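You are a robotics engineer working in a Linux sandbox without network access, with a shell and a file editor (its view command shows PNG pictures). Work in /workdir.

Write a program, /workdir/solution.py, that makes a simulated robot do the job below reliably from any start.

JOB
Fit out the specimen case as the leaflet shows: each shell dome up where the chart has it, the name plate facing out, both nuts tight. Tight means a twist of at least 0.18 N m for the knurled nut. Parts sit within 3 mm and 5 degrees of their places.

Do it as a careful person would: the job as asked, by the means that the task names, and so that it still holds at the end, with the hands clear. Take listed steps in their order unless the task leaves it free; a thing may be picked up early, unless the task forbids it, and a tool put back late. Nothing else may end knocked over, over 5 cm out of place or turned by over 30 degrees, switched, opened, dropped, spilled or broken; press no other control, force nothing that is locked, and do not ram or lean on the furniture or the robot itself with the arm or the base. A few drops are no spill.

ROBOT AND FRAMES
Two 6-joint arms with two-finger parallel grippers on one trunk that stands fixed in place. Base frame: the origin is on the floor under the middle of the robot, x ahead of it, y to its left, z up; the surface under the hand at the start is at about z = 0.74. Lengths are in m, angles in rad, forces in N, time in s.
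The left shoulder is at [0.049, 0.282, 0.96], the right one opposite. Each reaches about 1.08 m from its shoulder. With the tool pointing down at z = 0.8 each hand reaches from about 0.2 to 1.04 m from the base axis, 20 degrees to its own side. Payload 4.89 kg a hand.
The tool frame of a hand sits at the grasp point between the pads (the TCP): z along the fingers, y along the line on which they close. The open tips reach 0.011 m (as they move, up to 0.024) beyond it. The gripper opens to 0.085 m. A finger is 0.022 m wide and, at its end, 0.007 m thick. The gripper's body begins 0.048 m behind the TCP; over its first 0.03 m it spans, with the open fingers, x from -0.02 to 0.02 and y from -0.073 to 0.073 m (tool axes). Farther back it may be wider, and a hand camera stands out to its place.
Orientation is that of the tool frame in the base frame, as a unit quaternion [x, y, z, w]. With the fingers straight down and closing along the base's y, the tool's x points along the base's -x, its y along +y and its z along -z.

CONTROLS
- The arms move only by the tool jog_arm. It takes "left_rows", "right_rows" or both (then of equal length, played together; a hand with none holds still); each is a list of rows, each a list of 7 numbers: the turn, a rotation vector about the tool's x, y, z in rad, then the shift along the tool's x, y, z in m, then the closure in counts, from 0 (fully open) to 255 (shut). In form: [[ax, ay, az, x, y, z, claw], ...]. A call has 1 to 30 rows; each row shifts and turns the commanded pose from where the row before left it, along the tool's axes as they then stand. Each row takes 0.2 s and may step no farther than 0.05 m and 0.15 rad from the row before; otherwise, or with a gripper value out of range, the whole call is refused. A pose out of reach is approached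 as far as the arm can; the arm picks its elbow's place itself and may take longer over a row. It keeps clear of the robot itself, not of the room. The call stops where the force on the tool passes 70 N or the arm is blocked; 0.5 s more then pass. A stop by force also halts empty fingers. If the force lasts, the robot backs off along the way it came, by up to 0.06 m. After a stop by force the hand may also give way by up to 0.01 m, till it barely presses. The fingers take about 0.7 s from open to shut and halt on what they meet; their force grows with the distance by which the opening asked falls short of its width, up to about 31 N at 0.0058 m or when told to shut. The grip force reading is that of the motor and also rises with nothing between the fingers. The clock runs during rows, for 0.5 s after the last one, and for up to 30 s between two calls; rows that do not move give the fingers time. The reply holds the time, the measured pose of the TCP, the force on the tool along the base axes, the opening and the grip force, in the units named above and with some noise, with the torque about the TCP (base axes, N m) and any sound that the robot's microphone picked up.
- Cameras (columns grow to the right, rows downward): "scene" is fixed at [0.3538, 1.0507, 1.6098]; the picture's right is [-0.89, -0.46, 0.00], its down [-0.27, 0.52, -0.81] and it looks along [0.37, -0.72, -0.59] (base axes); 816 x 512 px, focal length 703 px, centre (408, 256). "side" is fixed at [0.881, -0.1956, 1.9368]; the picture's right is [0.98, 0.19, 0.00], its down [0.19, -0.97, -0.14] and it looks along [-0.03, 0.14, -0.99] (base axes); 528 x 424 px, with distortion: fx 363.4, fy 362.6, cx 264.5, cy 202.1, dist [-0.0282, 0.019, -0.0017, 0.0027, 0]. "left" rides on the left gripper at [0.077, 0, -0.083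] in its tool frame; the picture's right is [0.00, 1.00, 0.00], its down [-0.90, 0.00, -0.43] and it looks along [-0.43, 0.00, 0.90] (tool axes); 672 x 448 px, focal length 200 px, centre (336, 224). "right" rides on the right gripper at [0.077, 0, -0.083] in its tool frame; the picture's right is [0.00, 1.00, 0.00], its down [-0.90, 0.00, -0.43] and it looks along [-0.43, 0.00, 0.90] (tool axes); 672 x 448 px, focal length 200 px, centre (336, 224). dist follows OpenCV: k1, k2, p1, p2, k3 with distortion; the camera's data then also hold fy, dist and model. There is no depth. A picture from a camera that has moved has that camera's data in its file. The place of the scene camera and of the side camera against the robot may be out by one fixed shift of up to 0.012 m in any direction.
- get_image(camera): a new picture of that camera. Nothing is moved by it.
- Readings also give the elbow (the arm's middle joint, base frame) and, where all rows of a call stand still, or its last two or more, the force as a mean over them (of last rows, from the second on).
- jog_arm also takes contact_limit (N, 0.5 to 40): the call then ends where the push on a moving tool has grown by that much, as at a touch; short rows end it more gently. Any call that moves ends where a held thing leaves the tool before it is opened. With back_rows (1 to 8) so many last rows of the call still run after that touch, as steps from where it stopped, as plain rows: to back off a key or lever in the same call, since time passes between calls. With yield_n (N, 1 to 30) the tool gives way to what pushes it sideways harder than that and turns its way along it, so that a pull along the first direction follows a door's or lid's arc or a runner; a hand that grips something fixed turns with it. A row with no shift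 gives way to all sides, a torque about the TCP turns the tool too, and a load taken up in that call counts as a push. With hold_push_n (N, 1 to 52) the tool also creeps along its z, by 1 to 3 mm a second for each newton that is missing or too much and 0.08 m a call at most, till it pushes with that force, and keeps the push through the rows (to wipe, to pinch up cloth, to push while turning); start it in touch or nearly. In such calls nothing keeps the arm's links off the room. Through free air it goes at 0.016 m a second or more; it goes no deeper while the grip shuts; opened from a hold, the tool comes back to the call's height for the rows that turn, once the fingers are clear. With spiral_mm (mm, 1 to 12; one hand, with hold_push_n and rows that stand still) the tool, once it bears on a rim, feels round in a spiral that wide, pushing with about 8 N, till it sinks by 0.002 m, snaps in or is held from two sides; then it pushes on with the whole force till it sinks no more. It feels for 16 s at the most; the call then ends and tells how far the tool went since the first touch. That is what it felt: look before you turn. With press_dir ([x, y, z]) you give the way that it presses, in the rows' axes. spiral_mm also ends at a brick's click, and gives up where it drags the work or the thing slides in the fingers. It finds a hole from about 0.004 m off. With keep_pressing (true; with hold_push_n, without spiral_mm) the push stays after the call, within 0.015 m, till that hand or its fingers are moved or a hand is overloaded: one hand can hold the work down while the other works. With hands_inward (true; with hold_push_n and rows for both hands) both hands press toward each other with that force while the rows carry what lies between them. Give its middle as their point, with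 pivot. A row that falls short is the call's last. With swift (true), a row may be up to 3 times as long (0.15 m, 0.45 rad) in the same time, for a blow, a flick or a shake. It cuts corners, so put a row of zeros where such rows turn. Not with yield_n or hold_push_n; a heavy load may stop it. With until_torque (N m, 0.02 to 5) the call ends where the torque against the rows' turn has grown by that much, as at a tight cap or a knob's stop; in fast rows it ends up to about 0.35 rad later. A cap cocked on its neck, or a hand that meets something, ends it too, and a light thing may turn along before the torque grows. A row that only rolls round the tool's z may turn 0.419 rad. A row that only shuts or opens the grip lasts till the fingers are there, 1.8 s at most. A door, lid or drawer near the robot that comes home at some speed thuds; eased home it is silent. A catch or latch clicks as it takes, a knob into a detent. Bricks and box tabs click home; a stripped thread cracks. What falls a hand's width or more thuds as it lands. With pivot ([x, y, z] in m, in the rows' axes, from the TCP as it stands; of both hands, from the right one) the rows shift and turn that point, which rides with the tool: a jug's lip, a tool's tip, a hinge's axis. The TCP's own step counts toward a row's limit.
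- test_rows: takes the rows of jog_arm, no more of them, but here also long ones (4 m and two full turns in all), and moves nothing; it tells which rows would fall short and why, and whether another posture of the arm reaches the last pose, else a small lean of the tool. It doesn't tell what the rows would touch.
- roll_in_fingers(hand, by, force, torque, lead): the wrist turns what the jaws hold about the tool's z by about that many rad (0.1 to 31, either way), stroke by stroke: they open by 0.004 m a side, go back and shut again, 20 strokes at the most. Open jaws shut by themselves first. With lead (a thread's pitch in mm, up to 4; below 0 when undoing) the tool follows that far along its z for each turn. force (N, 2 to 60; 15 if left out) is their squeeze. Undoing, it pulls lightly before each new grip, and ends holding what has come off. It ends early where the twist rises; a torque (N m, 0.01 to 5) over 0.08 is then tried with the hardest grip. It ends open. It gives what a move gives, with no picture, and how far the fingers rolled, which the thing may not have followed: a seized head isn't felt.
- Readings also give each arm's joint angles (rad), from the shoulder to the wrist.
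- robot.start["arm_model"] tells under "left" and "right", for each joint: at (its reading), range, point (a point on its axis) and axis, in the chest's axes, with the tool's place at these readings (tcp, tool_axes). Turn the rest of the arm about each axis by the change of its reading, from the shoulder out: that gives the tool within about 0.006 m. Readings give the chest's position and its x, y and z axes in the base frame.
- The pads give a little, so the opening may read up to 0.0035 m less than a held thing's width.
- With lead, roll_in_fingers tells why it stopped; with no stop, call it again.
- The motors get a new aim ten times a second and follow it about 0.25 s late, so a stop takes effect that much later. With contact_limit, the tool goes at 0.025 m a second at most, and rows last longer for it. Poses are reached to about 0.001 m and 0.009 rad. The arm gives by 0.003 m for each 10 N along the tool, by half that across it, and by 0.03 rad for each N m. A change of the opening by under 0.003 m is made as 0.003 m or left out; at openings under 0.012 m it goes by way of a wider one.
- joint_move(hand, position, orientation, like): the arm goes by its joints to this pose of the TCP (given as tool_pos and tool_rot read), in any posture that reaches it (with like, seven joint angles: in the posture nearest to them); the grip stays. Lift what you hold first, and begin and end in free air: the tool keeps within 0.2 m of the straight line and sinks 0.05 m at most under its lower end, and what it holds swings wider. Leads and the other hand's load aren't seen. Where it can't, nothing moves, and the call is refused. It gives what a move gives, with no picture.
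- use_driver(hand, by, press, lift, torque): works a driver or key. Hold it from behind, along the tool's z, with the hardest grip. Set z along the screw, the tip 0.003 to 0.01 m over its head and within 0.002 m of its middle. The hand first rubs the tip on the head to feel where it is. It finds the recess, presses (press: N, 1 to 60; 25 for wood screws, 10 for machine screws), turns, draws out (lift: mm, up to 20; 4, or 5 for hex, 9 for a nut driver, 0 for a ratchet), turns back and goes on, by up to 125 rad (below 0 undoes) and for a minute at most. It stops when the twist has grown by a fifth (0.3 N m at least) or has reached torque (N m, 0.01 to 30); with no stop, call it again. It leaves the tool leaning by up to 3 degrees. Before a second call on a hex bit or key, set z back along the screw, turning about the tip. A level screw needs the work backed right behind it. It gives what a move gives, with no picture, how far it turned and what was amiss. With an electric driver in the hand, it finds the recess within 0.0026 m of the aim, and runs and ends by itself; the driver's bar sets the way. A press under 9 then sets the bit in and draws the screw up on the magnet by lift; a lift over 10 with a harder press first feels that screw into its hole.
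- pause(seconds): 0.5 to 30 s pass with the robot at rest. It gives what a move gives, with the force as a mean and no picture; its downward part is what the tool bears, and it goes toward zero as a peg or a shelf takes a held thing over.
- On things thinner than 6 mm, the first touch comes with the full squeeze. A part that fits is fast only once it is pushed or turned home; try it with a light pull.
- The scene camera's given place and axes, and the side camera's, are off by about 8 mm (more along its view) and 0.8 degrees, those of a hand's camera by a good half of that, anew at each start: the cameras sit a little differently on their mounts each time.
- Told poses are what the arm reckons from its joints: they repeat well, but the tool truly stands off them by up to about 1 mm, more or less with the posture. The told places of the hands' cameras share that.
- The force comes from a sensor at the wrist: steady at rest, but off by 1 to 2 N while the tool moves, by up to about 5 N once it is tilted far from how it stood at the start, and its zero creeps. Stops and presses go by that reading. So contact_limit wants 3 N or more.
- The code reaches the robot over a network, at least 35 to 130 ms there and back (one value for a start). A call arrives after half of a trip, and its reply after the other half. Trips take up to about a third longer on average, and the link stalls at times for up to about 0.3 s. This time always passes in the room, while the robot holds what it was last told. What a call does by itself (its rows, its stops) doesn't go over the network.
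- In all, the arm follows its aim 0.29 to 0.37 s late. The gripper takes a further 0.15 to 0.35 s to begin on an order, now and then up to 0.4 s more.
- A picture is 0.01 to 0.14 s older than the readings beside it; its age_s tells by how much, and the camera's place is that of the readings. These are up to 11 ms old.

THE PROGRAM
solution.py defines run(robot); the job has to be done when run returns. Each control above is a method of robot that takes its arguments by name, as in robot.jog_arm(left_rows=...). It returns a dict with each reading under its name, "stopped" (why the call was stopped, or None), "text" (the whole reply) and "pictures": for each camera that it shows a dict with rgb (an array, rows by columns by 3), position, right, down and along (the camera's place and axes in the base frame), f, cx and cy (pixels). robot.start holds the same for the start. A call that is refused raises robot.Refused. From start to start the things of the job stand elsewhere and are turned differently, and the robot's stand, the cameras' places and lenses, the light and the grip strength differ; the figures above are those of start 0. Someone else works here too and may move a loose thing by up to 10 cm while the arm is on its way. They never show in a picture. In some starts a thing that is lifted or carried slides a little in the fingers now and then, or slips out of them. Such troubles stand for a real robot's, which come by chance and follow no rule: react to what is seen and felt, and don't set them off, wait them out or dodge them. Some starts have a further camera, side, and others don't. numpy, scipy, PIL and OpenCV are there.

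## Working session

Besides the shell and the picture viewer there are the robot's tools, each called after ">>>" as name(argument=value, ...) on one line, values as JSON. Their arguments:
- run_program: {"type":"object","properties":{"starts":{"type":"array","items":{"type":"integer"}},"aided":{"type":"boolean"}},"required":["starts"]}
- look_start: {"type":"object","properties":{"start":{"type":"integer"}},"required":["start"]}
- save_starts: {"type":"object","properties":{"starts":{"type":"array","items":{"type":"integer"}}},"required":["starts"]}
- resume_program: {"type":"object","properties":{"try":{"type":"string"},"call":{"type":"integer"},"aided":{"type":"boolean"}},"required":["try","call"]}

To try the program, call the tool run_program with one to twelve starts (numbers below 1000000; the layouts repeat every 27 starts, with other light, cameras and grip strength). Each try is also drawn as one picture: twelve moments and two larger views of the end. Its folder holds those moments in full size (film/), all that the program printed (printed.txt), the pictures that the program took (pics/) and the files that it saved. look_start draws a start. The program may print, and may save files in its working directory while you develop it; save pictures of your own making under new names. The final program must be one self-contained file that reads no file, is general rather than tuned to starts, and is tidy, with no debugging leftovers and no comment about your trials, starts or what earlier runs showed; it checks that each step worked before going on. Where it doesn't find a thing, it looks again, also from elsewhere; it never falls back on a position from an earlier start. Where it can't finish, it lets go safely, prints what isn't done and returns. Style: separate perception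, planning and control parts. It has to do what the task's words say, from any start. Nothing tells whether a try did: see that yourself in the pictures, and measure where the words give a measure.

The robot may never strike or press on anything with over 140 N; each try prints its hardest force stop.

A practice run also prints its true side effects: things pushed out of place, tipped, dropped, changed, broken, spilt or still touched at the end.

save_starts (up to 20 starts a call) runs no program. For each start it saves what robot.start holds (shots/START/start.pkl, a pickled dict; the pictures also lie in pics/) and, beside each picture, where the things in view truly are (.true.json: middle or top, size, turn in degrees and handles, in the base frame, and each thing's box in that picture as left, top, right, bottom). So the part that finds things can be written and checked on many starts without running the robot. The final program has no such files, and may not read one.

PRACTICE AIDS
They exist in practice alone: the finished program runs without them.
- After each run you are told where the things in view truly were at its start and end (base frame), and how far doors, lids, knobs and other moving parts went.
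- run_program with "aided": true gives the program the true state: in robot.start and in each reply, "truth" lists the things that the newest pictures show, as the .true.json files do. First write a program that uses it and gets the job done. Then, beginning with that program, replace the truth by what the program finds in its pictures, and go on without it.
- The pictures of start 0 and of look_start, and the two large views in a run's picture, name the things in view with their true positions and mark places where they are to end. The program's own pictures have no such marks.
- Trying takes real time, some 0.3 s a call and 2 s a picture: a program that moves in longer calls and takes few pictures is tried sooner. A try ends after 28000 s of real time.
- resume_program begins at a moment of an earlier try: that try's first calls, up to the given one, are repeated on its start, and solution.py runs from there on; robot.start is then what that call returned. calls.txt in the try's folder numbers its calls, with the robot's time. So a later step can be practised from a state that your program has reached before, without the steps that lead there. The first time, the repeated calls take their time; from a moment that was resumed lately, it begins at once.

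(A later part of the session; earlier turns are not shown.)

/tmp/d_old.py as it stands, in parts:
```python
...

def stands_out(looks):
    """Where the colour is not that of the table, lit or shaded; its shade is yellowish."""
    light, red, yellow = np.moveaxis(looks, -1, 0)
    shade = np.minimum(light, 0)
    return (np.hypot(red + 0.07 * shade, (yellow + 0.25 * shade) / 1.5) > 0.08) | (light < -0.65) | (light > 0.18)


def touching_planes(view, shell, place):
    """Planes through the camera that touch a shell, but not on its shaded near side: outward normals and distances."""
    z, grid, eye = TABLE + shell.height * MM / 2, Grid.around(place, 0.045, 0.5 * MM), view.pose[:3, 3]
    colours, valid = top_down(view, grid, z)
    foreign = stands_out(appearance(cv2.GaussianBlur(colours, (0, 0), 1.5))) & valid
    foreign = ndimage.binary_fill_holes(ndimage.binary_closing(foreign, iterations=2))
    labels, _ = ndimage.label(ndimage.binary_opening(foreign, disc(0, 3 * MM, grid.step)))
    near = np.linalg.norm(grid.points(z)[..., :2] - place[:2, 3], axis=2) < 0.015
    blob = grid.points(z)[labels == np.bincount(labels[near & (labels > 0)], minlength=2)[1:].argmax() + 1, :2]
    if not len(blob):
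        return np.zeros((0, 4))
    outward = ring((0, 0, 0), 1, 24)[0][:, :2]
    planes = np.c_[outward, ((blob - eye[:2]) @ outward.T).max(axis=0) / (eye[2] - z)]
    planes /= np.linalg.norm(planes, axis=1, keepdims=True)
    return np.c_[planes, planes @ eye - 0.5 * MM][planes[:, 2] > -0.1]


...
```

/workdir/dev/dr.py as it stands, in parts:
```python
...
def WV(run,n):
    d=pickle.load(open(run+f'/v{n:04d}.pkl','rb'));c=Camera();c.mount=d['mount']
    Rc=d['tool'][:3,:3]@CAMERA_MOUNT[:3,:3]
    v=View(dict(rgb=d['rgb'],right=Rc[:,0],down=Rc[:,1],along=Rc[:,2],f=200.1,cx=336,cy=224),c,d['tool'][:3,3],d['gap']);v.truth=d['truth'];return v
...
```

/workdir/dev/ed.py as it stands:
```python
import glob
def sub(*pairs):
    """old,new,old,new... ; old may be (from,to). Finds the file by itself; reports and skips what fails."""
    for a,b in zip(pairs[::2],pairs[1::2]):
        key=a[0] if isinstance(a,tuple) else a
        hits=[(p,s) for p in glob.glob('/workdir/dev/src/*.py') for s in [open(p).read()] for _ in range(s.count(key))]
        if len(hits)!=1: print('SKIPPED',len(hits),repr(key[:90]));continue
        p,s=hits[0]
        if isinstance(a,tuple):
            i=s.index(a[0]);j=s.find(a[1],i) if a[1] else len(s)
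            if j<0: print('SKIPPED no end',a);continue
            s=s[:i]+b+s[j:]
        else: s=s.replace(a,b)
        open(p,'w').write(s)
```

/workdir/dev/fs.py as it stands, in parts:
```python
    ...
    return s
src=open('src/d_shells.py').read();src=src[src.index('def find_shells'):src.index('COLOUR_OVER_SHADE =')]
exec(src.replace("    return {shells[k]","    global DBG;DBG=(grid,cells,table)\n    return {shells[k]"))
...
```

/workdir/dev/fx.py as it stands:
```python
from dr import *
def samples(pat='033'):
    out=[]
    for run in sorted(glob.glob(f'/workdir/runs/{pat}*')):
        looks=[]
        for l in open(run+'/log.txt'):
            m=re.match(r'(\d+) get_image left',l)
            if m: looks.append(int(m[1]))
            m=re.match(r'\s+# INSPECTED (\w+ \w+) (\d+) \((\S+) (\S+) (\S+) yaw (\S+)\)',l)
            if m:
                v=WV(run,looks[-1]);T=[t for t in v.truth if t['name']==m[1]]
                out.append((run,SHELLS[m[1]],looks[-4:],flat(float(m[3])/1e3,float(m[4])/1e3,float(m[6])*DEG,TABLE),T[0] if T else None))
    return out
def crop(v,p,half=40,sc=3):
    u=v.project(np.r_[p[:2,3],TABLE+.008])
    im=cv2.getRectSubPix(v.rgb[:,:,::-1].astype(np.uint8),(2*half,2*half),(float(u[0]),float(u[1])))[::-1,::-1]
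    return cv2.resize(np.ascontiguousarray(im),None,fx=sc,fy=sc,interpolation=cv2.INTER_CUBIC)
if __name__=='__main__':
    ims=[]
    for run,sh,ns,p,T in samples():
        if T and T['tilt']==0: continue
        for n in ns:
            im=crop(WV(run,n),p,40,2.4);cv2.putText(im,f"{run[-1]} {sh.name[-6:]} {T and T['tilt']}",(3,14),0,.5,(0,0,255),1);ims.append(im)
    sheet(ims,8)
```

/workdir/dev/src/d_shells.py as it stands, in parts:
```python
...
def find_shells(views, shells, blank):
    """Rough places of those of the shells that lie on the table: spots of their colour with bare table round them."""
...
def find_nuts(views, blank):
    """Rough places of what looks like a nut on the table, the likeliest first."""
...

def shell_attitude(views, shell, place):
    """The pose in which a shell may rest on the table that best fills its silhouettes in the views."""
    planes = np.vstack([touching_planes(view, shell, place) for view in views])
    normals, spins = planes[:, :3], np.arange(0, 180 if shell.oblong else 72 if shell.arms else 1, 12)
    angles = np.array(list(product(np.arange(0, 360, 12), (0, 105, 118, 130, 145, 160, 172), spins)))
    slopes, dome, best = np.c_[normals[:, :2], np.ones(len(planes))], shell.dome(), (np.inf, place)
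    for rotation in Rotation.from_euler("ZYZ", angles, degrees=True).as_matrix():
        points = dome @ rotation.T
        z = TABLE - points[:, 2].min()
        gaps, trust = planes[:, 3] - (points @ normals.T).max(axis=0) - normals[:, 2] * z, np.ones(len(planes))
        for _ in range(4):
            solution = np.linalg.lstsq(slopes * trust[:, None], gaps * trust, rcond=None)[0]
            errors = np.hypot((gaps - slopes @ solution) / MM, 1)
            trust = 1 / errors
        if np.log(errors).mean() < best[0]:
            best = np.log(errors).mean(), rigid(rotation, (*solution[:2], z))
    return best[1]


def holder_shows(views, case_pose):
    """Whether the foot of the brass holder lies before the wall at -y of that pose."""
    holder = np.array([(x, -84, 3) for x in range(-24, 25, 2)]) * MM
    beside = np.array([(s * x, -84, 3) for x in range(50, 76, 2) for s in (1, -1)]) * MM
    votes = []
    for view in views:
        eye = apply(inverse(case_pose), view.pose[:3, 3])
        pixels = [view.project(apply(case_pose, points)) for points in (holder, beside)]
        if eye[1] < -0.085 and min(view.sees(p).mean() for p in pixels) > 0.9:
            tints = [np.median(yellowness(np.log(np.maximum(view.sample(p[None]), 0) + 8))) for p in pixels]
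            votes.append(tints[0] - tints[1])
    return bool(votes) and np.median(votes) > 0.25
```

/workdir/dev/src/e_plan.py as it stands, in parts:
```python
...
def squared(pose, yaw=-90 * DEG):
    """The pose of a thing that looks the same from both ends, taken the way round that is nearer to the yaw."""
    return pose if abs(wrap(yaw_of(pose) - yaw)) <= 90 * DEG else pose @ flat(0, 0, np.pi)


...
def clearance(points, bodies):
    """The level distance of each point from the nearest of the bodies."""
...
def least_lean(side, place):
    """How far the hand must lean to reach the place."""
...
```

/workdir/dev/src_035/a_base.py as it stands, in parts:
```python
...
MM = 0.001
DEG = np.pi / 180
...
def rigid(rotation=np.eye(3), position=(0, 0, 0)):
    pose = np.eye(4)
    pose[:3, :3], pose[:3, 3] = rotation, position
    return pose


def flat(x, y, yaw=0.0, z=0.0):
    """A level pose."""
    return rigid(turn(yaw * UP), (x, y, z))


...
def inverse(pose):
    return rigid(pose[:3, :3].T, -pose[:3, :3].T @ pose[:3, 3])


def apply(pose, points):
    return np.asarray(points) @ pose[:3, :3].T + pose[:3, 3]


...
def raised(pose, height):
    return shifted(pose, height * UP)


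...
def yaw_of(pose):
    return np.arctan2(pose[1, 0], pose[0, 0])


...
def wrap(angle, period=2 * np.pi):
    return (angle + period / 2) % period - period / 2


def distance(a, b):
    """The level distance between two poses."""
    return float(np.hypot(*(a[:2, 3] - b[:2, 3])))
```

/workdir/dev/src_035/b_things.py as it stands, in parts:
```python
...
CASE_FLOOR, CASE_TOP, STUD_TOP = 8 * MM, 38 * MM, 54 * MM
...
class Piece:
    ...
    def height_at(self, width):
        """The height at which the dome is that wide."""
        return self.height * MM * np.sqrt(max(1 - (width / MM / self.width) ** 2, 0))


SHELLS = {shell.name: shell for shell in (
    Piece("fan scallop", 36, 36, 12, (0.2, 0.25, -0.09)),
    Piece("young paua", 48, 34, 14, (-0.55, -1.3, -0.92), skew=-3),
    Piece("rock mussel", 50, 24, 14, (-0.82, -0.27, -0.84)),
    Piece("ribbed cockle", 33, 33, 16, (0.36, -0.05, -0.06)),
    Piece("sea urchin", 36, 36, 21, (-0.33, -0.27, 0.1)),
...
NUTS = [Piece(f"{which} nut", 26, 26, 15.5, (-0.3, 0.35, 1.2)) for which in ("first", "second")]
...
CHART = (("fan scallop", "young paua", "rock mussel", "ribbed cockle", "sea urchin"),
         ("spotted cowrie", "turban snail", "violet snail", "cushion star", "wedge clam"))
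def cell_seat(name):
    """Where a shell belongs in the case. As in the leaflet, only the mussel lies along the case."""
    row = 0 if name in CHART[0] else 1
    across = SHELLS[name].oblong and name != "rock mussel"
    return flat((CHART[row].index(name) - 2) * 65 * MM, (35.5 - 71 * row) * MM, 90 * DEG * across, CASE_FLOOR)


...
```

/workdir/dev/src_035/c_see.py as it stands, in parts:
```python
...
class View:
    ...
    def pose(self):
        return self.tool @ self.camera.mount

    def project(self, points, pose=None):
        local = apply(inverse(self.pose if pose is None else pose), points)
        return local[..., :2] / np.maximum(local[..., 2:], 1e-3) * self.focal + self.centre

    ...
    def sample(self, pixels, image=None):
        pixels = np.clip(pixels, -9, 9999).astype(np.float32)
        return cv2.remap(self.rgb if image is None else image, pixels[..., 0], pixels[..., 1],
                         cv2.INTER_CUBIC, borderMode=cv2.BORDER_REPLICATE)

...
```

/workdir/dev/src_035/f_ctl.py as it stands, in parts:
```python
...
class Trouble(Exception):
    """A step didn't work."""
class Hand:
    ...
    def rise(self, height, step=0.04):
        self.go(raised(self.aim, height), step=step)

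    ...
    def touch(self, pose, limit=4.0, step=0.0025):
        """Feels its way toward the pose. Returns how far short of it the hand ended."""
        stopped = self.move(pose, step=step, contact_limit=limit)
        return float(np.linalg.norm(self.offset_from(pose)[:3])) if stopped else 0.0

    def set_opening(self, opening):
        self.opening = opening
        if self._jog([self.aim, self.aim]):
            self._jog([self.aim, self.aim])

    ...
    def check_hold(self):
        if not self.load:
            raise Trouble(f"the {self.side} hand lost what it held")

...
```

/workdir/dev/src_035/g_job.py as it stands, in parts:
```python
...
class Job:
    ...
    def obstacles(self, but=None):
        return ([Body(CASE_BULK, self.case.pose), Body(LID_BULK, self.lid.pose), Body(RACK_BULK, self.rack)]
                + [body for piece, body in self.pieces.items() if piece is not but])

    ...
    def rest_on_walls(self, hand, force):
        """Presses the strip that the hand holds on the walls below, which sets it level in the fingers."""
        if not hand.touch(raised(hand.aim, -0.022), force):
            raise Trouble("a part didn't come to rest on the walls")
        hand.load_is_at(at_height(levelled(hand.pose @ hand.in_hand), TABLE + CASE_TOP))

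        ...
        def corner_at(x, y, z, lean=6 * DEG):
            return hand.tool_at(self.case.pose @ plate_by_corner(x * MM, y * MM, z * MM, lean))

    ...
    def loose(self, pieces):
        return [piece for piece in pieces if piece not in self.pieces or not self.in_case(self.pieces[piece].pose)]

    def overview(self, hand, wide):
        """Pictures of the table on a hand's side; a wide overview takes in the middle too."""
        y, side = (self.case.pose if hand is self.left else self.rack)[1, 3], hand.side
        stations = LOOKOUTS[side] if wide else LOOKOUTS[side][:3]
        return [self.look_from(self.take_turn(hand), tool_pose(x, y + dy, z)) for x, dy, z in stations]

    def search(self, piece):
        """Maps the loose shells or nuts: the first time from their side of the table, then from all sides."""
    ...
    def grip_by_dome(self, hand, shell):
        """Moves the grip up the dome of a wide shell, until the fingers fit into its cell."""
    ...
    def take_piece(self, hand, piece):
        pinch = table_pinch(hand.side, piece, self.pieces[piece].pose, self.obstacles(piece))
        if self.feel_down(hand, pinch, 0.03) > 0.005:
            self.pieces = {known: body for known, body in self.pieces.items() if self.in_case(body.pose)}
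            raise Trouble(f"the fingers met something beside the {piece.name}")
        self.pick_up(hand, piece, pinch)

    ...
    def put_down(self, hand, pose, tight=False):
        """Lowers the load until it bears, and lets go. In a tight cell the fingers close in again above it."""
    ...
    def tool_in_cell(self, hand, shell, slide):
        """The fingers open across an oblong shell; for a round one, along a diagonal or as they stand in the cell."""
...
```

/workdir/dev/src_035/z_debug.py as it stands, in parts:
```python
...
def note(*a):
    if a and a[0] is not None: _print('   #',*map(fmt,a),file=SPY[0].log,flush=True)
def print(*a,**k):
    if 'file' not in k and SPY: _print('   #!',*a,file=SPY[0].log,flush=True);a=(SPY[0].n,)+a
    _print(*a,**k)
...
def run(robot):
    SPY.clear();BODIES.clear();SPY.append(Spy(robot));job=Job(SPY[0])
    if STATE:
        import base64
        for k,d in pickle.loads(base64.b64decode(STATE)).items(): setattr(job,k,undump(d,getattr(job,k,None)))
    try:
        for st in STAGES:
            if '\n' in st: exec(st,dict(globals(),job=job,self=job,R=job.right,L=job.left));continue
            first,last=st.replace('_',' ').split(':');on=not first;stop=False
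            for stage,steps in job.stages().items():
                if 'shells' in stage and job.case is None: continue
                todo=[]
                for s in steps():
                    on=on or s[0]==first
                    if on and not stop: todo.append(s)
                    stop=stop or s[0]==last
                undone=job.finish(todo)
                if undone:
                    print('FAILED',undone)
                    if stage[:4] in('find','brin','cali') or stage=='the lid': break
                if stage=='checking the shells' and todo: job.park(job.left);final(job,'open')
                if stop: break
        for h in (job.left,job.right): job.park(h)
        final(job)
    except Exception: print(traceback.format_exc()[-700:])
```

View /workdir/v/a.png

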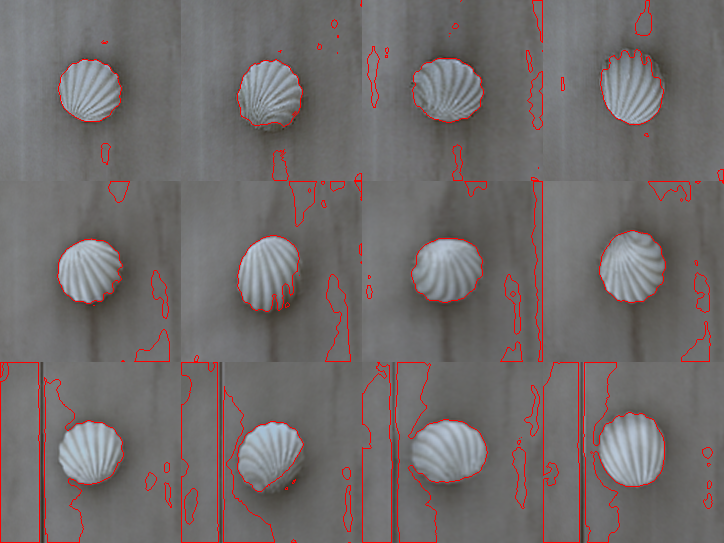

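```bash
cd /workdir/dev; python3 - <<'E'
from ed import sub
s=open('/tmp/d_old.py').read();s=s[s.index('def stands_out'):s.index('def touching_planes')]
sub(('def stands_out(looks):','def touching_planes'),s)
E
cat > fx6.py <<'E'
from fx import *
from multiprocessing import Pool
def agreement(views,shell,pose,power,lift=0):
    u,v=np.mgrid[-1:1:61j,-1:1:61j];r=np.hypot(u,v)
    if shell.arms: r=r/(0.82+0.2*np.cos(5*np.arctan2(v,u)))
    z=np.maximum(1-r**power,0)**(1/power) if power else 1+0*r
    pts=apply(pose,np.dstack([u*shell.length/2,v*shell.width/2,z*shell.height+lift])*MM)
    m=(r<0.88)&(r>0.35)
    P=[]
    for view in views:
        g=np.log(np.maximum(view.sample(view.project(pts)),0)+8).mean(axis=2)
        g=cv2.GaussianBlur(g,(0,0),1)-cv2.GaussianBlur(g,(0,0),3.5);g=g/np.sqrt(cv2.GaussianBlur(g*g,(0,0),5)+1e-4);P.append(g[m])
    return np.corrcoef(P)[0,1:].mean()
def one(s):
    run,sh,ns,p,T=s;vs=[WV(run,n) for n in ns]
    up=[max(agreement(vs,sh,p@flat(dx*MM,dy*MM),pw,l) for dx in(-1.5,0,1.5) for dy in(-1.5,0,1.5) for l in (-1,0,1)) for pw in (2,2.5,3)]
    fl=max(agreement(vs,sh,p,0,l) for l in (-3,-2,-1,0,1))
    return sh.name,T['tilt'],up,fl
if __name__=='__main__':
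    S=[s for r in ('033','034','035') for s in samples(r) if s[4] and not ('start200' in s[0] and s[2][0]>400)]
    R=Pool(2).map(one,S)
    for n in SHELLS:
        print(n)
        for f in (0,1): print('   ','flip' if f else 'up  ',' '.join('%d,%d,%d|%d'%(*(np.array(r[2])*100),r[3]*100) for r in R if r[0]==n and (r[1]>60)==f)[:190])
E
python3 fx6.py
```

```text
fan scallop
    up   80,80,82|64 72,76,76|55 75,75,77|54 81,81,80|61
    flip 16,18,18|18 51,62,66|74 36,49,55|62 44,55,60|68 37,50,54|61
young paua
    up   43,40,37|28 54,53,52|31 54,57,58|49 70,70,68|54 40,38,35|25 41,40,37|26 46,44,41|31 43,40,37|25 44,43,40|28 43,41,38|28 43,40,37|28 43,42,39|28 45,44,41|29 42,40,38|29 51,53,50|30 40,39,38|2
    flip 53,56,57|58
rock mussel
    up   53,53,51|31 54,54,52|34 40,40,39|22 56,53,46|31 55,53,51|38
    flip 46,52,55|56 45,50,53|56 48,53,59|58
ribbed cockle
    up   63,66,65|23 67,64,61|26 45,50,45|21 67,72,66|28 73,71,70|34 64,65,64|31
    flip 27,43,51|66 40,48,50|60 34,52,54|61 41,55,57|70 34,39,45|48 33,45,48|49 32,45,50|67 39,51,53|68 34,44,49|55
sea urchin
    up   43,59,59|29 44,59,60|29 43,58,57|23 39,58,53|28 41,64,59|23 39,50,48|21 43,52,52|24
    flip 28,22,16|13 15,27,35|38 16,27,36|36 15,24,29|34 17,23,31|37 16,28,34|31
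spotted cowrie
    up   43,49,48|32 48,60,59|39 52,57,58|41 54,55,54|38
    flip 16,34,50|66 34,42,47|44 25,40,45|42
turban snail
    up   55,45,36|26 38,24,9|4 30,22,19|4 23,7,-1|-3 38,22,2|4 29,24,18|7
    flip 20,17,14|4 28,26,23|20 28,33,33|35 17,15,15|7 21,13,14|8
violet snail
    up   44,39,29|25 49,31,24|10 38,26,20|15 42,24,12|8
    flip 21,21,20|17 27,24,22|18 24,22,21|14 26,19,17|12 24,22,18|18
cushion star
    up   67,75,73|60 74,78,79|64 68,73,74|59
    flip 37,54,66|78 38,53,64|82 36,52,61|73
wedge clam
    up   
    flip 
```

```bash
cd /workdir/dev; python3 - <<'E'
from ed import sub
sub('def shell_attitude(views, shell, place):','''def agreement(views, shell, place, roundness):
    """How well the views agree on the markings of a shell, if what it turns up is round (1) or flat (0)."""
    u, v = np.mgrid[-1:1:61j, -1:1:61j]
    radius, agreements = np.hypot(u, v), []
    height = shell.height * np.sqrt(np.maximum(1 - roundness * radius ** 2, 0))
    for lift in (-2, -1, 0, 1):
        surface, markings = apply(place, np.dstack([u * shell.length / 2, v * shell.width / 2, height + lift]) * MM), []
        for view in views:
            light = np.log(np.maximum(view.sample(view.project(surface)), 0) + 8).mean(axis=2)
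            detail = cv2.GaussianBlur(light, (0, 0), 1) - cv2.GaussianBlur(light, (0, 0), 3.5)
            detail /= np.sqrt(cv2.GaussianBlur(detail ** 2, (0, 0), 5) + 1e-4)
            markings.append(detail[(radius > 0.35) & (radius < 0.88)])
        agreements.append(np.corrcoef(markings)[0, 1:].mean())
    return max(0, *agreements)


def shell_attitude(views, shell, place):''',
'''    """The pose in which a shell may rest on the table that best fills its silhouettes in the views."""
''','''    """The pose in which a shell may rest on the table that best fits its silhouettes and markings in the views."""
    domed = agreement(views, shell, place, 1) ** 2 - agreement(views, shell, place, 0) ** 2
''',
'''        if np.log(errors).mean() < best[0]:
            best = np.log(errors).mean(), rigid(rotation, (*solution[:2], z))''','''        cost = np.log(errors).mean() - 3 * domed * (rotation[2, 2] > 0.5)
        if cost < best[0]:
            best = cost, rigid(rotation, (*solution[:2], z))''')
E
cat > fx7.py <<'E'
from fx import *
from multiprocessing import Pool
src=open('src/d_shells.py').read();src=src[src.index('def shell_attitude'):src.index('def holder_shows')]
exec(src.replace("    for rotation in","    C=[9,9]\n    for rotation in").replace("        if cost <","        k=int(rotation[2,2]<.5);C[k]=min(C[k],np.log(errors).mean())\n        if cost <").replace("return best[1]","return C[1]-C[0],domed"))
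def one(s):
    run,sh,ns,p,T=s
    return sh.name,T['tilt'],*shell_attitude([WV(run,n) for n in ns],sh,p)
if __name__=='__main__':
    S=[s for r in ('033','034','035') for s in samples(r) if s[4] and not ('start200' in s[0] and s[2][0]>400)]
    R=Pool(2).map(one,S)
    for n in SHELLS:
        for f in (0,1): print(n[:6],'flip' if f else 'up  ',' '.join('%d|%d'%(r[2]*100,r[3]*300) for r in sorted(R,key=lambda r:abs(r[2]+3*r[3])) if r[0]==n and (r[1]>60)==f)[:120])
E
python3 fx7.py
```

```text
fan sc up   26|61 32|65 34|70 29|83
fan sc flip -7|-3 -46|-68 -54|-79 -50|-87 -58|-85
young  up   -17|42 30|0 22|17 23|20 24|20 23|25 20|31 21|31 23|29 20|34 20|35 19|36 23|32 20|35 20|35 30|29 37|35 37|40 38|42 42|38 
young  flip -41|-22
rock m up   34|28 24|43 23|47 43|43 16|76
rock m flip -22|-36 -26|-45 -43|-30
ribbed up   2|45 3|74 -4|91 6|87 -14|123 10|116
ribbed flip -25|-53 -43|-41 -44|-67 -57|-67 -60|-87 -67|-98 -71|-96 -63|-110 -65|-113
sea ur up   30|0 32|10 33|17 35|22 37|21 41|20 39|34
sea ur flip 45|26 -67|-22 -68|-28 -69|-32 -70|-32 -84|-36
spotte up   30|15 48|-1 36|18 34|26
spotte flip -31|-41 -55|-39 -25|-128
turban up   47|39 48|47 34|63 56|43 43|61 49|70
turban flip -26|10 -29|2 -35|-2 -45|0 -48|-6
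violet up   55|43 50|54 53|54 54|73
violet flip -46|5 -42|0 -43|-1 -61|5 -50|-7
cushio up   38|19 33|27 34|26
cushio flip -52|-58 -51|-90 -58|-87
wedge  up   
wedge  flip 
```

```bash
cd /workdir/dev; awk '/DONE placing/{buf=""} {buf=buf"\n"$0} /name plate: the name/{print buf; exit}' ../runs/035_start208/log.txt | sed -e 's/jog_arm //' -e "s/{'contact_limit': \([0-9.]*\)}/cl\1/" -e 's/ {}//' -e 's/ t [0-9.]* / /' -e 's/ M \[[^]]*\]//' -e 's/stopped in row.*/STOP/' -e 's/None.*//' | cut -c1-140 | head -64; for r in ../runs/035_start2*; do echo -n "${r: -3} "; grep -E "# (corner in|end|plate|proud [-0-9.]*$)" $r/log.txt | head -8| tr -d '\n#' | sed 's/  */ /g' | cut -c1-200; echo; done
```

```text
   # DONE placing the wedge clam
456 right 15 [0.7152, -0.4781, 0.8308] [0.764, 0.645, 0.001, -0.003] F [-0.6, 0.5, -0.4] gap 0.0848 0.2 
457 get_image right
   # rack fit (722.1 -431.2 748.0 yaw -100.29) 0.69
458 right 4 [0.7223, -0.4307, 0.814] [0.767, 0.642, 0.0, -0.002] F [-0.5, 0.3, -0.6] gap 0.0172 0.0 
459 right 6 cl4.0 [0.7223, -0.4309, 0.7924] [0.767, 0.642, 0.001, -0.003] F [-1.1, -0.1, -0.2] gap 0.0172 0.0 
460 right 1 [0.7223, -0.4309, 0.7925] [0.767, 0.642, 0.001, -0.003] F [-1.2, -0.2, -0.5] gap 0.004 38.7 
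461 right 2 [0.7223, -0.4307, 0.8073] [0.767, 0.642, 0.001, -0.003] F [-0.8, 0.1, -0.5] gap 0.004 38.3 
462 right 21 [0.6695, -0.0936, 0.8498] [0.727, 0.687, 0.001, -0.001] F [-0.7, -0.3, -0.7] gap 0.004 38.9 
463 right 3 cl8 [0.6694, -0.0937, 0.8356] [0.726, 0.688, 0.001, -0.001] F [0.0, 0.4, 0.9] gap 0.004 38.7 
464 get_image right
   # refit case False (745.8 -97.9 739.5 yaw -93.19) 0.89 167 moved 0.05
465 right 1 [0.6694, -0.0937, 0.8357] [0.726, 0.688, 0.001, -0.001] F [-0.2, 0.1, 0.5] gap 0.004 38.6 
466 right 9 cl8 [0.6696, -0.0936, 0.8227] [0.726, 0.688, 0.001, -0.001] F [-0.8, 1.1, 1.4] gap 0.004 39.4 STOP
467 right 11 [0.6578, -0.0925, 0.8149] [0.725, 0.686, 0.062, -0.012] F [-1.6, 0.3, -0.5] gap 0.004 39.0 
468 right 3 [0.6617, -0.0925, 0.8146] [0.725, 0.686, 0.06, -0.014] F [-3.8, 0.0, -1.0] gap 0.004 39.2 
469 right 5 cl6 [0.6618, -0.0924, 0.8094] [0.725, 0.686, 0.061, -0.013] F [-4.4, -0.1, 0.3] gap 0.004 38.7 
   # corner in 0.00
470 right 12 cl3 [0.6619, -0.0959, 0.8087] [0.725, 0.686, 0.062, -0.012] F [-1.2, -0.1, -0.6] gap 0.004 39.2 STOP
   # end 28.39
471 right 27 [0.6627, -0.0912, 0.8101] [0.725, 0.688, 0.027, 0.017] F [-4.8, -1.2, 8.7] gap 0.004 38.8 
472 right 11 cl4 [0.6624, -0.0912, 0.8103] [0.725, 0.688, 0.028, 0.022] F [-1.0, 1.1, -0.6] gap 0.004 38.8 STOP
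   # plate (-2.5 1.5 17.7 yaw 0.20)
473 right 1 [0.6622, -0.0912, 0.8114] [0.725, 0.688, 0.028, 0.023] F [-0.3, 0.5, -0.9] gap 0.004 38.8 
474 right 1 [0.6622, -0.0911, 0.8115] [0.725, 0.688, 0.028, 0.023] F [-0.2, 0.2, -0.7] gap 0.0148 0.1 
475 right 2 [0.6723, -0.0928, 0.8227] [0.726, 0.688, 0.0, 0.003] F [-1.0, 0.4, -0.6] gap 0.0148 0.0 
476 right 11 cl5 [0.6735, -0.0927, 0.8137] [0.725, 0.688, 0.0, 0.003] F [-1.3, 1.1, -0.3] gap 0.0148 0.1 STOP
477 right 1 [0.6731, -0.0926, 0.8433] [0.725, 0.688, 0.0, 0.003] F [-0.9, -0.4, -0.6] gap 0.0148 0.0 
   # proud 13.71
478 right 3 [0.6636, -0.0923, 0.8284] [0.725, 0.688, 0.0, 0.003] F [-0.3, 0.4, -0.1] gap 0.018 0.1 
479 right 6 cl4.0 [0.6644, -0.0934, 0.8066] [0.725, 0.688, 0.0, 0.003] F [-1.0, 0.5, -0.7] gap 0.018 0.1 
480 right 1 [0.6644, -0.0935, 0.8066] [0.725, 0.688, 0.0, 0.003] F [-0.5, 0.8, -0.7] gap 0.004 39.0 
481 right 4 [0.67, -0.0937, 0.8487] [0.725, 0.688, -0.002, 0.002] F [-1.1, -0.1, 0.3] gap 0.004 39.1 
482 right 3 cl8 [0.6699, -0.0935, 0.8362] [0.726, 0.688, -0.003, 0.003] F [-1.3, 0.5, 2.7] gap 0.004 38.6 
483 get_image right
   # refit case False (746.6 -97.7 739.0 yaw -93.12) 0.92 165 moved 0.82
484 right 1 [0.6705, -0.0932, 0.8361] [0.726, 0.688, -0.005, 0.004] F [-2.3, -0.8, 4.2] gap 0.004 39.0 
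485 right 9 cl8 [0.6709, -0.0927, 0.8348] [0.726, 0.688, -0.004, 0.004] F [-1.1, 0.0, -0.3] gap 0.004 38.7 STOP
486 right 11 [0.6574, -0.0925, 0.8279] [0.724, 0.687, 0.06, -0.009] F [-0.8, 0.3, -0.1] gap 0.004 38.8 
487 right 3 [0.6618, -0.0927, 0.8277] [0.724, 0.687, 0.059, -0.01] F [-1.6, 0.0, -0.1] gap 0.004 38.9 
488 right 5 cl6 [0.6617, -0.0927, 0.8214] [0.724, 0.687, 0.06, -0.009] F [-1.0, 0.6, -0.8] gap 0.004 39.3 
   # corner in 0.00
489 right 12 cl3 [0.6615, -0.103, 0.8213] [0.724, 0.687, 0.061, -0.009] F [-1.4, 0.7, 0.2] gap 0.004 38.7 STOP
   # end 34.99
490 right 27 [0.6621, -0.0979, 0.8193] [0.727, 0.686, 0.02, 0.029] F [-1.1, 0.4, -0.7] gap 0.004 39.1 
491 right 8 cl4 [0.662, -0.097, 0.8159] [0.727, 0.686, 0.02, 0.03] F [-0.3, 0.8, -0.1] gap 0.004 39.0 STOP
   # plate (4.5 1.5 11.2 yaw -0.18)
492 right 1 [0.6622, -0.0974, 0.8164] [0.727, 0.686, 0.02, 0.028] F [-1.6, 2.1, -1.1] gap 0.004 38.6 
493 right 1 [0.6622, -0.0974, 0.8164] [0.727, 0.686, 0.02, 0.028] F [-0.5, 0.3, 0.1] gap 0.0148 0.2 
494 right 2 [0.6737, -0.0939, 0.8221] [0.727, 0.686, -0.001, -0.001] F [-0.5, 0.0, -0.8] gap 0.0148 0.1 
495 right 11 cl5 [0.6738, -0.094, 0.8137] [0.727, 0.686, 0.0, -0.002] F [-0.4, -0.5, 0.0] gap 0.0148 0.0 STOP
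496 right 1 [0.6739, -0.0939, 0.8435] [0.727, 0.686, 0.0, -0.001] F [-1.1, 0.4, 0.1] gap 0.0148 0.1 
   # proud 13.67
497 right 3 [0.665, -0.0937, 0.8287] [0.727, 0.686, 0.0, -0.001] F [0.1, 0.3, -0.3] gap 0.018 0.1 
498 right 6 cl4.0 [0.665, -0.094, 0.8065] [0.727, 0.686, 0.0, -0.001] F [-0.3, 0.3, -0.5] gap 0.018 0.1 
499 right 1 [0.665, -0.094, 0.8065] [0.727, 0.686, 0.0, -0.001] F [-0.5, -0.2, 0.0] gap 0.004 39.3 
500 right 4 [0.6709, -0.094, 0.8487] [0.727, 0.686, 0.0, -0.001] F [-1.2, 0.5, -0.8] gap 0.004 38.5 
501 right 3 cl8 [0.6708, -0.0939, 0.8363] [0.727, 0.686, -0.001, -0.001] F [-0.1, 0.9, -0.2] gap 0.004 38.5 STOP
502 right 1 [0.6708, -0.0939, 0.8396] [0.727, 0.686, 0.0, -0.001] F [0.3, 0.5, -0.4] gap 0.004 39.0 
503 get_image right
   # refit case False (746.7 -99.0 739.2 yaw -93.03) 0.85 186 moved 1.28
504 right 1 [0.6704, -0.0949, 0.8362] [0.724, 0.69, 0.001, 0.0] F [-0.2, 1.0, 2.1] gap 0.004 38.9 
505 right 9 cl8 [0.6708, -0.0946, 0.8353] [0.724, 0.69, 0.0, -0.001] F [-0.5, 0.6, -0.6] gap 0.004 38.9 STOP
200  corner in 0.00 end 30.89 plate (0.7 1.8 9.2 yaw 0.25) proud -0.12

201  corner in 0.00 end 31.99 plate (2.2 1.6 10.1 yaw 0.10) proud 0.06

202  corner in 0.00 end 32.01 plate (2.4 1.7 8.8 yaw -0.05) proud -0.37

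203  corner in 0.00 end 31.43 plate (1.7 1.2 9.0 yaw 0.11) proud 0.28

204  corner in 0.00 end 32.39 plate (1.8 1.7 9.2 yaw 0.18) proud 0.33

205  corner in 0.00 end 31.93 plate (1.7 0.8 9.5 yaw 0.30) proud -0.31

206  corner in 0.00 end 30.24 plate (-0.2 1.5 9.4 yaw 0.43) proud -0.01

207  corner in 0.00 end 33.13 plate (2.2 2.0 9.1 yaw 0.13) proud 0.08

208  corner in 0.00 end 28.39 plate (-2.5 1.5 17.7 yaw 0.20) proud 13.71 corner in 0.00 end 34.99 plate (4.5 1.5 11.2 yaw -0.18) proud 13.67

209  corner in 0.00 end 30.56 plate (1.1 1.2 9.0 yaw 0.27) proud 0.14

210  corner in 0.00 end 32.93 plate (2.8 1.5 8.7 yaw -0.27) proud 0.36

211  corner in 0.00 end 31.37 plate (0.7 1.7 8.8 yaw 0.17) proud -0.12
```

```bash
cd /workdir/dev; cat > lg.sh <<'E'
#!/bin/bash
# lg.sh run from to [width]
f=$(ls -d /workdir/runs/$1*|head -1)/log.txt
awk -v a=$2 -v b=$3 '{ if ($1 ~ /^[0-9]+$/) n=$1; if (n>=a && n<=b) print }' $f | sed -e 's/jog_arm //' -e "s/{'contact_limit': \([0-9.]*\)}/cl\1/" -e 's/ {}//' -e 's/ t [0-9.]* / /' -e 's/ M \[[^]]*\]//' -e 's/stopped in row \([0-9]*\) ([a-z]* hand): the force on the tool changed.*/TOUCH \1/' -e 's/stopped in row \([0-9]*\) ([a-z]* hand): the/STOP \1/' -e 's/ None.*//' -e 's/, /,/g' -e 's/0\.\([0-9]\)/.\1/g' | cut -c1-${4:-150}
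E
for r in 208 209; do n=$(grep -m1 "hardest at" ../runs/035_start$r/log.txt | cut -d' ' -f1); echo "== $r $n"; ./lg.sh 035_start$r $((n-4)) $((n+1)); done; echo; grep -B14 -m1 "missed its grip" ../runs/035_start206/log.txt | cut -d' ' -f1 | grep -E '^[0-9]+' | tail -1
```

```text
== 208 207
203 get_image left
   # sight wedge clam .02 (993.2 175.6 74.0 yaw 64.00) .86 in case (-288.4 232.0 .0 yaw 157.33) 
204 left 3 [.9915,.1751,.792] [.0,.992,.0,.129] F [-1.7,.5,.1] gap .0532 .0
205 left 14 cl3 [.992,.1748,.7625] [.0,.992,.0,.129] F [-2.1,-.2,-.2] gap .0532 .0 TOUCH 14
   # down width 41.48 opening 53.48 room 6.00 high .62 yaw .32
206 left 1 [.9922,.1751,.765] [.0,.992,.0,.129] F [-2.3,.3,-.5] gap .0532 .1
207 left 1 [.9915,.1763,.7747] [-.002,.991,.002,.132] F [-3.1,1.2,4.4] gap .0012 .0 STOP 1 force on the tool passed its limit at 70 N (the readings ar
208 left 1 [.9909,.176,.7747] [-.003,.992,.0,.129] F [-1.7,-.1,1.4] gap .0 32.7
== 209 629
625 right 1 [.7002,.191,.7638] [.191,.981,-.002,-.002] F [-.1,.0,.2] gap .0464 .1
626 right 1 [.7002,.191,.7636] [.191,.981,-.002,-.002] F [-.2,.1,.6] gap .0336 44.8
   # gap 33.60
627 right 1 [.7002,.191,.7636] [.191,.981,-.002,-.002] F [-.4,.1,.5] gap .038 .0
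628 right 1 [.7,.1909,.768] [.191,.981,-.002,-.002] F [-.6,-.2,-.1] gap .038 .1
629 right 1 [.7013,.1926,.7776] [.192,.981,.0,-.002] F [-1.6,-.7,3.1] gap .0 34.4 STOP 1 force on the tool passed its limit at 70 N (the readings are 
630 right 1 [.7015,.1928,.7776] [.192,.981,.0,-.001] F [-1.5,-.3,3.4] gap .0 34.6

363
```

```bash
cd /workdir/dev; ./lg.sh 035_start206 356 369 170; echo; grep "missed" ../runs/035_start202/printed.txt; n=$(grep -m1 "clam.*missed" ../runs/035_start202/printed.txt | cut -d' ' -f1); ./lg.sh 035_start202 $((n-6)) $((n+5)) 170
```

```text
356 right 13 [.5613,-.5003,.9814] [-.003,1.0,-.002,-.003] F [.1,.3,-.3] gap .0852 .1
357 left 12 [.8891,.3714,.8228] [.0,1.0,.001,.001] F [-.7,.8,.0] gap .0843 .0
358 get_image left
   # sight ribbed cockle .02 (814.7 374.3 74.0 yaw .00) 1.10 in case (-479.4 5.4 .0 yaw 94.48) TRUE (-479.1 5.7 .0 yaw 7.48) tilt 0
359 left 4 [.8151,.374,.7922] [-.001,1.0,.0,.002] F [-.4,.9,-.3] gap .0444 .0
360 left 14 cl3 [.8157,.3741,.7621] [-.001,1.0,.0,.001] F [-.5,1.1,.9] gap .0444 .1 TOUCH 14
   # down width 33.00 opening 45.00 room 6.00 high .52 yaw -.00
361 left 1 [.8154,.3738,.7637] [-.001,1.0,.001,.002] F [-.5,.9,-.1] gap .0444 .0
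362 left 1 [.8154,.3737,.7642] [-.001,1.0,.0,.002] F [-1.0,.5,1.2] gap .0 21.4
363 left 1 [.8156,.3742,.7644] [-.001,1.0,.001,.001] F [-1.0,1.8,2.9] gap .0075 .1
   #! placing the ribbed cockle: the left hand missed its grip
364 left 2 [.815,.3742,.8292] [-.001,1.0,.0,.002] F [-.7,.7,-.4] gap .0081 .0
365 right 1 [.5617,-.4999,.9811] [-.003,1.0,-.002,-.003] F [.1,.3,-.5] gap .0852 .0
366 left 4 [.8917,.3731,.8221] [.0,1.0,.0,.001] F [-.7,1.3,-.1] gap .0849 .0
367 get_image left
   # sight ribbed cockle .02 (803.8 414.9 74.0 yaw .00) .19 in case (-519.0 36.3 .0 yaw 94.48) TRUE (-462.1 115.2 .0 yaw 7.48) tilt 0
   # sight ribbed cockle .11 (877.8 351.7 74.0 yaw .00) .98 in case (-461.8 115.0 .0 yaw 94.48) TRUE (-462.1 115.2 .0 yaw 7.48) tilt 0
368 left 4 [.9555,.3512,.822] [.0,1.0,.0,.001] F [-.7,.9,-.1] gap .0849 .1
369 get_image left
   # sight ribbed cockle .02 (878.5 351.6 74.0 yaw .00) 1.00 in case (-461.8 115.7 .0 yaw 94.48) TRUE (-462.1 115.2 .0 yaw 7.48) tilt 0

180 placing the wedge clam: the left hand missed its grip
191 placing the wedge clam: the left hand missed its grip
174 left 9 [.963,.3114,.8207] [.003,1.0,.001,-.001] F [-.2,-.2,.0] gap .0848 .2
175 get_image left
   # sight wedge clam .02 (947.6 308.0 74.0 yaw 10.00) .90 in case (-417.0 218.5 .0 yaw -167.26) 
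176 left 12 [.9478,.3078,.7918] [.645,.764,.0,.0] F [.3,.2,-.1] gap .0413 .0
177 left 14 cl3 [.9475,.308,.7621] [.645,.764,.0,.0] F [.8,-.3,.3] gap .0413 .0 TOUCH 14
   # down width 29.00 opening 41.00 room 6.00 high .02 yaw -8.00
178 left 1 [.9475,.3078,.7631] [.645,.764,.0,.0] F [.6,-.6,-.7] gap .0413 .1
179 left 1 [.9474,.3075,.7637] [.645,.764,.0,.0] F [.3,-.4,.7] gap .0 15.8
180 left 1 [.9474,.3075,.7641] [.645,.764,.0,.0] F [.4,.2,.2] gap .0081 .1
   #! placing the wedge clam: the left hand missed its grip
181 left 2 [.9477,.3078,.8297] [.645,.764,.001,.001] F [-.4,.3,-1.2] gap .0081 .0
182 right 1 [.5602,-.5007,.98] [.001,1.0,.001,-.001] F [.3,-.1,.4] gap .0853 .1
183 left 12 [.965,.3148,.822] [.003,1.0,.001,.0] F [-.1,-.4,-.3] gap .0853 .0
184 get_image left
   # sight wedge clam .02 (959.5 258.8 74.0 yaw 10.00) .67 in case (-368.4 232.7 .0 yaw -167.26) 
185 left 5 [.9662,.27,.852] [.004,1.0,.001,.025] F [.3,.3,-.3] gap .0853 .1
```

```bash
cd /workdir/dev; python3 - <<'E'
from ed import sub
sub(
('''    """A small loose thing. Sizes in mm; the colour is lightness, redness and yellowness against the table.

    The skew''','    name: str'),'''    """A small loose thing. Sizes in mm; the colour is lightness, redness and yellowness against the table."""
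''',
'    skew: float = 0.0\n','',
', skew=-3)',')',
('\n    def height_at(self, width):','\n\nSHELLS = '),'',
('''    """Where a shell belongs in the case. As in''','\n\ndef nearest_cell'),'''    """Where a shell belongs in the case. As in the chart, the oblong ones lie along the case."""
    row = 0 if name in CHART[0] else 1
    return flat((CHART[row].index(name) - 2) * 65 * MM, (35.5 - 71 * row) * MM, 0, CASE_FLOOR)
''',
'NARROW_GAP = 29.8 * MM\n','',
('def too_wide(shell):','def span_of'),'',
('    def grip_by_dome(self','    def take_piece('),'',
('    def put_down(self, hand, pose, tight=False):','        hand.rise(0.035, 0.01)'),'''    def put_down(self, hand, pose, play=4.5 * MM):
        """Lowers the load until it bears, and opens the fingers by that much."""
        short = hand.touch(raised(pose, -0.004), 3)
        note("put", short / MM, hand.gap / MM)
        hand.check_hold()
        hand.set_opening(hand.gap + play)
''',
' + shell.skew * DEG - yaw',' - yaw',
'self.tool_in_cell(hand, shell, slide), too_wide(shell))','self.tool_in_cell(hand, shell, slide), (3.4 if shell.oblong else 4.5) * MM)',
('            if hand is putter and too_wide(shell)','                self.put_in_cell'),'''            if hand is putter and (not shell.oblong or hand.gap < (shell.width + 1.5) * MM):
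''',
('def filling_order(case):','def plate_by_corner'),'''def filling_order(case, pieces):
    """The row nearer to the robot comes first, from the right. Far shells wait until the others are out of their way."""
    def rank(shell):
        x, y, _ = (inverse(squared(case)) @ case @ cell_seat(shell.name))[:3, 3]
        return shell in pieces and least_lean("left", pieces[shell].pose) > 0, y > 0, -x

    return sorted(SHELLS.values(), key=rank)


''',
('def misplacement(piece, pose, place):','def levelled'),'''def misplacement(piece, pose, place):
    """How far a piece is from its place, as a share of what the job allows. A star's middle is in some doubt."""
    angle = wrap(yaw_of(inverse(place) @ pose), np.pi) * piece.oblong
    return max((distance(pose, place) + 1.1 * MM * bool(piece.arms)) / (3 * MM), abs(angle) / (5 * DEG))


''',
'''            return [(f"{what} {shell.name}", self.place_shell, shell, allowance) for shell in filling_order(self.case.pose)]
''','''            return [(f"{what} {shell.name}", self.place_shell, shell, allowance)
                    for shell in filling_order(self.case.pose, self.pieces)]
''',
'''            "the shells": lambda''','''            "finding the shells": lambda: [("search", self.search, list(SHELLS.values()))],
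            "the shells": lambda''',
('    def search(self, piece):','        note("found"'),'''    def search(self, pieces):
        """Maps the loose shells or nuts: the first time from their side of the table, then from all sides."""
        own, other = (self.right, self.left) if pieces is NUTS else (self.left, self.right)
        wide, blank = own in self.searched, self.obstacles()[:3] + self.empty_places
        views = (self.overview(other, wide) if wide else []) + self.overview(own, wide)
        self.searched.add(own)
        found = (dict(zip(self.loose(NUTS), find_nuts(views, blank))) if pieces is NUTS
                 else find_shells(views, self.loose(pieces), blank))
''',
'''            self.search(piece)
''','''            self.search(NUTS if piece in NUTS else list(SHELLS.values()))
''',
'''        del self.pieces[piece]
        raise Trouble(f"the {piece.name} is not where it was")''','''        self.empty_places = self.empty_places[-1:] + [self.pieces.pop(piece)]
        raise Trouble(f"the {piece.name} is not where it was")''',
'''        if piece not in self.pieces:
            raise Trouble(f"the {piece.name} wasn't found")''','''        if piece not in self.pieces:
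            self.empty_places = []
            raise Trouble(f"the {piece.name} wasn't found")''',
'self.strips, self.in_rack, self.seated = [], [], []','self.strips, self.in_rack, self.seated, self.empty_places = [], [], [], []',
'        self.rest_on_walls(hand, 8)\n','        self.rest_on_walls(hand, 0.5 * hand.squeeze)\n',
('        short = hand.touch(corner_at(36, -80.2, 21.5), 3, 0.001)','        note("end", end)'),'''        for _ in range(3):
            end = 36.7 - hand.touch(corner_at(36, -80.2, 21.5), 3, 0.001) / MM
            if end > 30.2:
                break
''',
'max(31 * MM - proud, 21 * MM)','max(31.5 * MM - proud, 17.5 * MM)',
'clearance(self.pieces[shell].pose[None, :3, 3], obstacles)[0] > 0.035:','clearance(self.pieces[shell].pose[None, :3, 3], obstacles)[0] > 0.04:',
)
E
grep -n "hand.squeeze\|self.squeeze" src/*.py | cut -c1-140; grep -n "def hidden_behind" -A22 src/c_see.py; grep -n "def slide_pattern" -A40 src/c_see.py; sed -i "s/if 'shells' in stage and job.case is None/if 'shells' in stage and job.case is None/" src/z_debug.py; python3 build.py :
```

```text
src/f_ctl.py:28:        self.gap, self.squeeze = reply[f"{self.side}_finger_gap"], reply[f"{self.side}_finger_force"]
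src/g_job.py:331:        self.rest_on_walls(hand, 0.5 * hand.squeeze)
src/g_job.py:690:        self.on_studs[nut], torque = 0.0, nut_torque(hand.squeeze)
224:def hidden_behind(points, eye, bodies, inset=0.4 * MM):
225-    hidden = np.zeros(len(points), bool)
226-    for body in bodies:
227-        local = apply(inverse(body.pose), points)
228-        ray = apply(inverse(body.pose), eye) - local + 1e-12
229-        for low, high in body.shape.boxes:
230-            first, second = (low + inset - local) / ray, (high - inset - local) / ray
231-            enter, leave = np.minimum(first, second).max(axis=1), np.maximum(first, second).min(axis=1)
232-            hidden |= (enter < leave) & (leave > 0) & (enter < 1)
233-    return hidden
234-
235-
236-def measure_edges(view, body, bodies, reach):
237-    """For each visible edge point: its index, the edge found across it, the normal and a weight."""
238-    points = apply(body.pose, body.shape.points)
239-    pixels = view.project(points)
240-    along = view.project(points + body.shape.tangents @ body.pose[:3, :3].T * 1e-4) - pixels
241-    along /= np.linalg.norm(along, axis=1, keepdims=True) + 1e-12
242-    index = np.flatnonzero(view.sees(pixels) & ~hidden_behind(points, view.pose[:3, 3], bodies))
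243-    if not len(index):
244-        return index, np.zeros((0, 2)), np.zeros((0, 2)), np.zeros(0)
245-    pixels, along = pixels[index], along[index]
246-    normal = np.c_[-along[:, 1], along[:, 0]]
176:def slide_pattern(pattern, views, grid, yaws, blank=(), ground=TABLE):
177-    """The pose in which the pattern matches best, and how well (about 1 for a clear match)."""
178-    edges, tint, count = 0, 0, 1e-6
179-    for view in views:
180-        colours, valid = top_down(view, grid, ground + pattern.height)
181-        points = grid.points(ground + pattern.height).reshape(-1, 3)
182-        valid &= ~hidden_behind(points, view.pose[:3, 3], blank, -3 * MM).reshape(valid.shape)
183-        edges = edges + edge_field(colours @ pattern.emphasis.astype(np.float32), valid)
184-        tint = tint + np.clip(pattern.tint(colours) / 0.3, 0, 1) * valid
185-        count = count + valid
186-    layers = [(layer / count).astype(np.float32) for layer in (edges.real, edges.imag, tint)]
187-    outline, tinted, plain = (np.vstack(part) for part in (pattern.edges, pattern.tinted, pattern.plain))
188-    patches = np.vstack([tinted, plain])
189-    signs = np.r_[np.full(len(tinted), 1 / len(tinted)), np.full(len(plain), -1 / len(plain))]
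190-    best = (-np.inf, None)
191-    for yaw in yaws:
192-        doubled = 2 * (np.arctan2(outline[:, 3], outline[:, 2]) + yaw)
193-        kernels = [stamp(outline[:, :2], part(doubled) / len(outline), yaw, grid.step) for part in (np.cos, np.sin)]
194-        kernels.append(stamp(patches, pattern.tint_weight * signs, yaw, grid.step))
195-        score = sum(cv2.filter2D(layer, -1, kernel, borderType=cv2.BORDER_CONSTANT)
196-                    for layer, kernel in zip(layers, kernels))
197-        cell = np.unravel_index(score.argmax(), score.shape)
198-        if score[cell] > best[0]:
199-            best = (float(score[cell]), flat(*grid.place(*cell), yaw, ground))
200-    return best[1], best[0]
201-
202-
203-def find_pattern(pattern, views, yaw, blank=()):
204-    """Searches the whole table for a thing that is turned by about that yaw."""
205-    table = Grid((0.5, -0.8), (1.15, 0.6), 4 * MM)
206-    pose, _ = slide_pattern(pattern, views, table, yaw + np.arange(-36, 37, 2) * DEG, blank)
207-    near = Grid.around(pose, 0.27, 1.5 * MM)
208-    return slide_pattern(pattern, views, near, yaw_of(pose) + np.arange(-2, 2.1, 0.5) * DEG, blank)
209-
210-
211-# ---- Finding things exactly: their edges are fitted to the edges in the pictures.
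212-
213-
214-@dataclass(eq=False)
215-class Body:
216-    """A shape at a pose; `freedom` holds how far a fit may move it, in its own frame."""
```

```bash
cd /workdir/dev; cp -r src src_036
```

```text
(no output)
```

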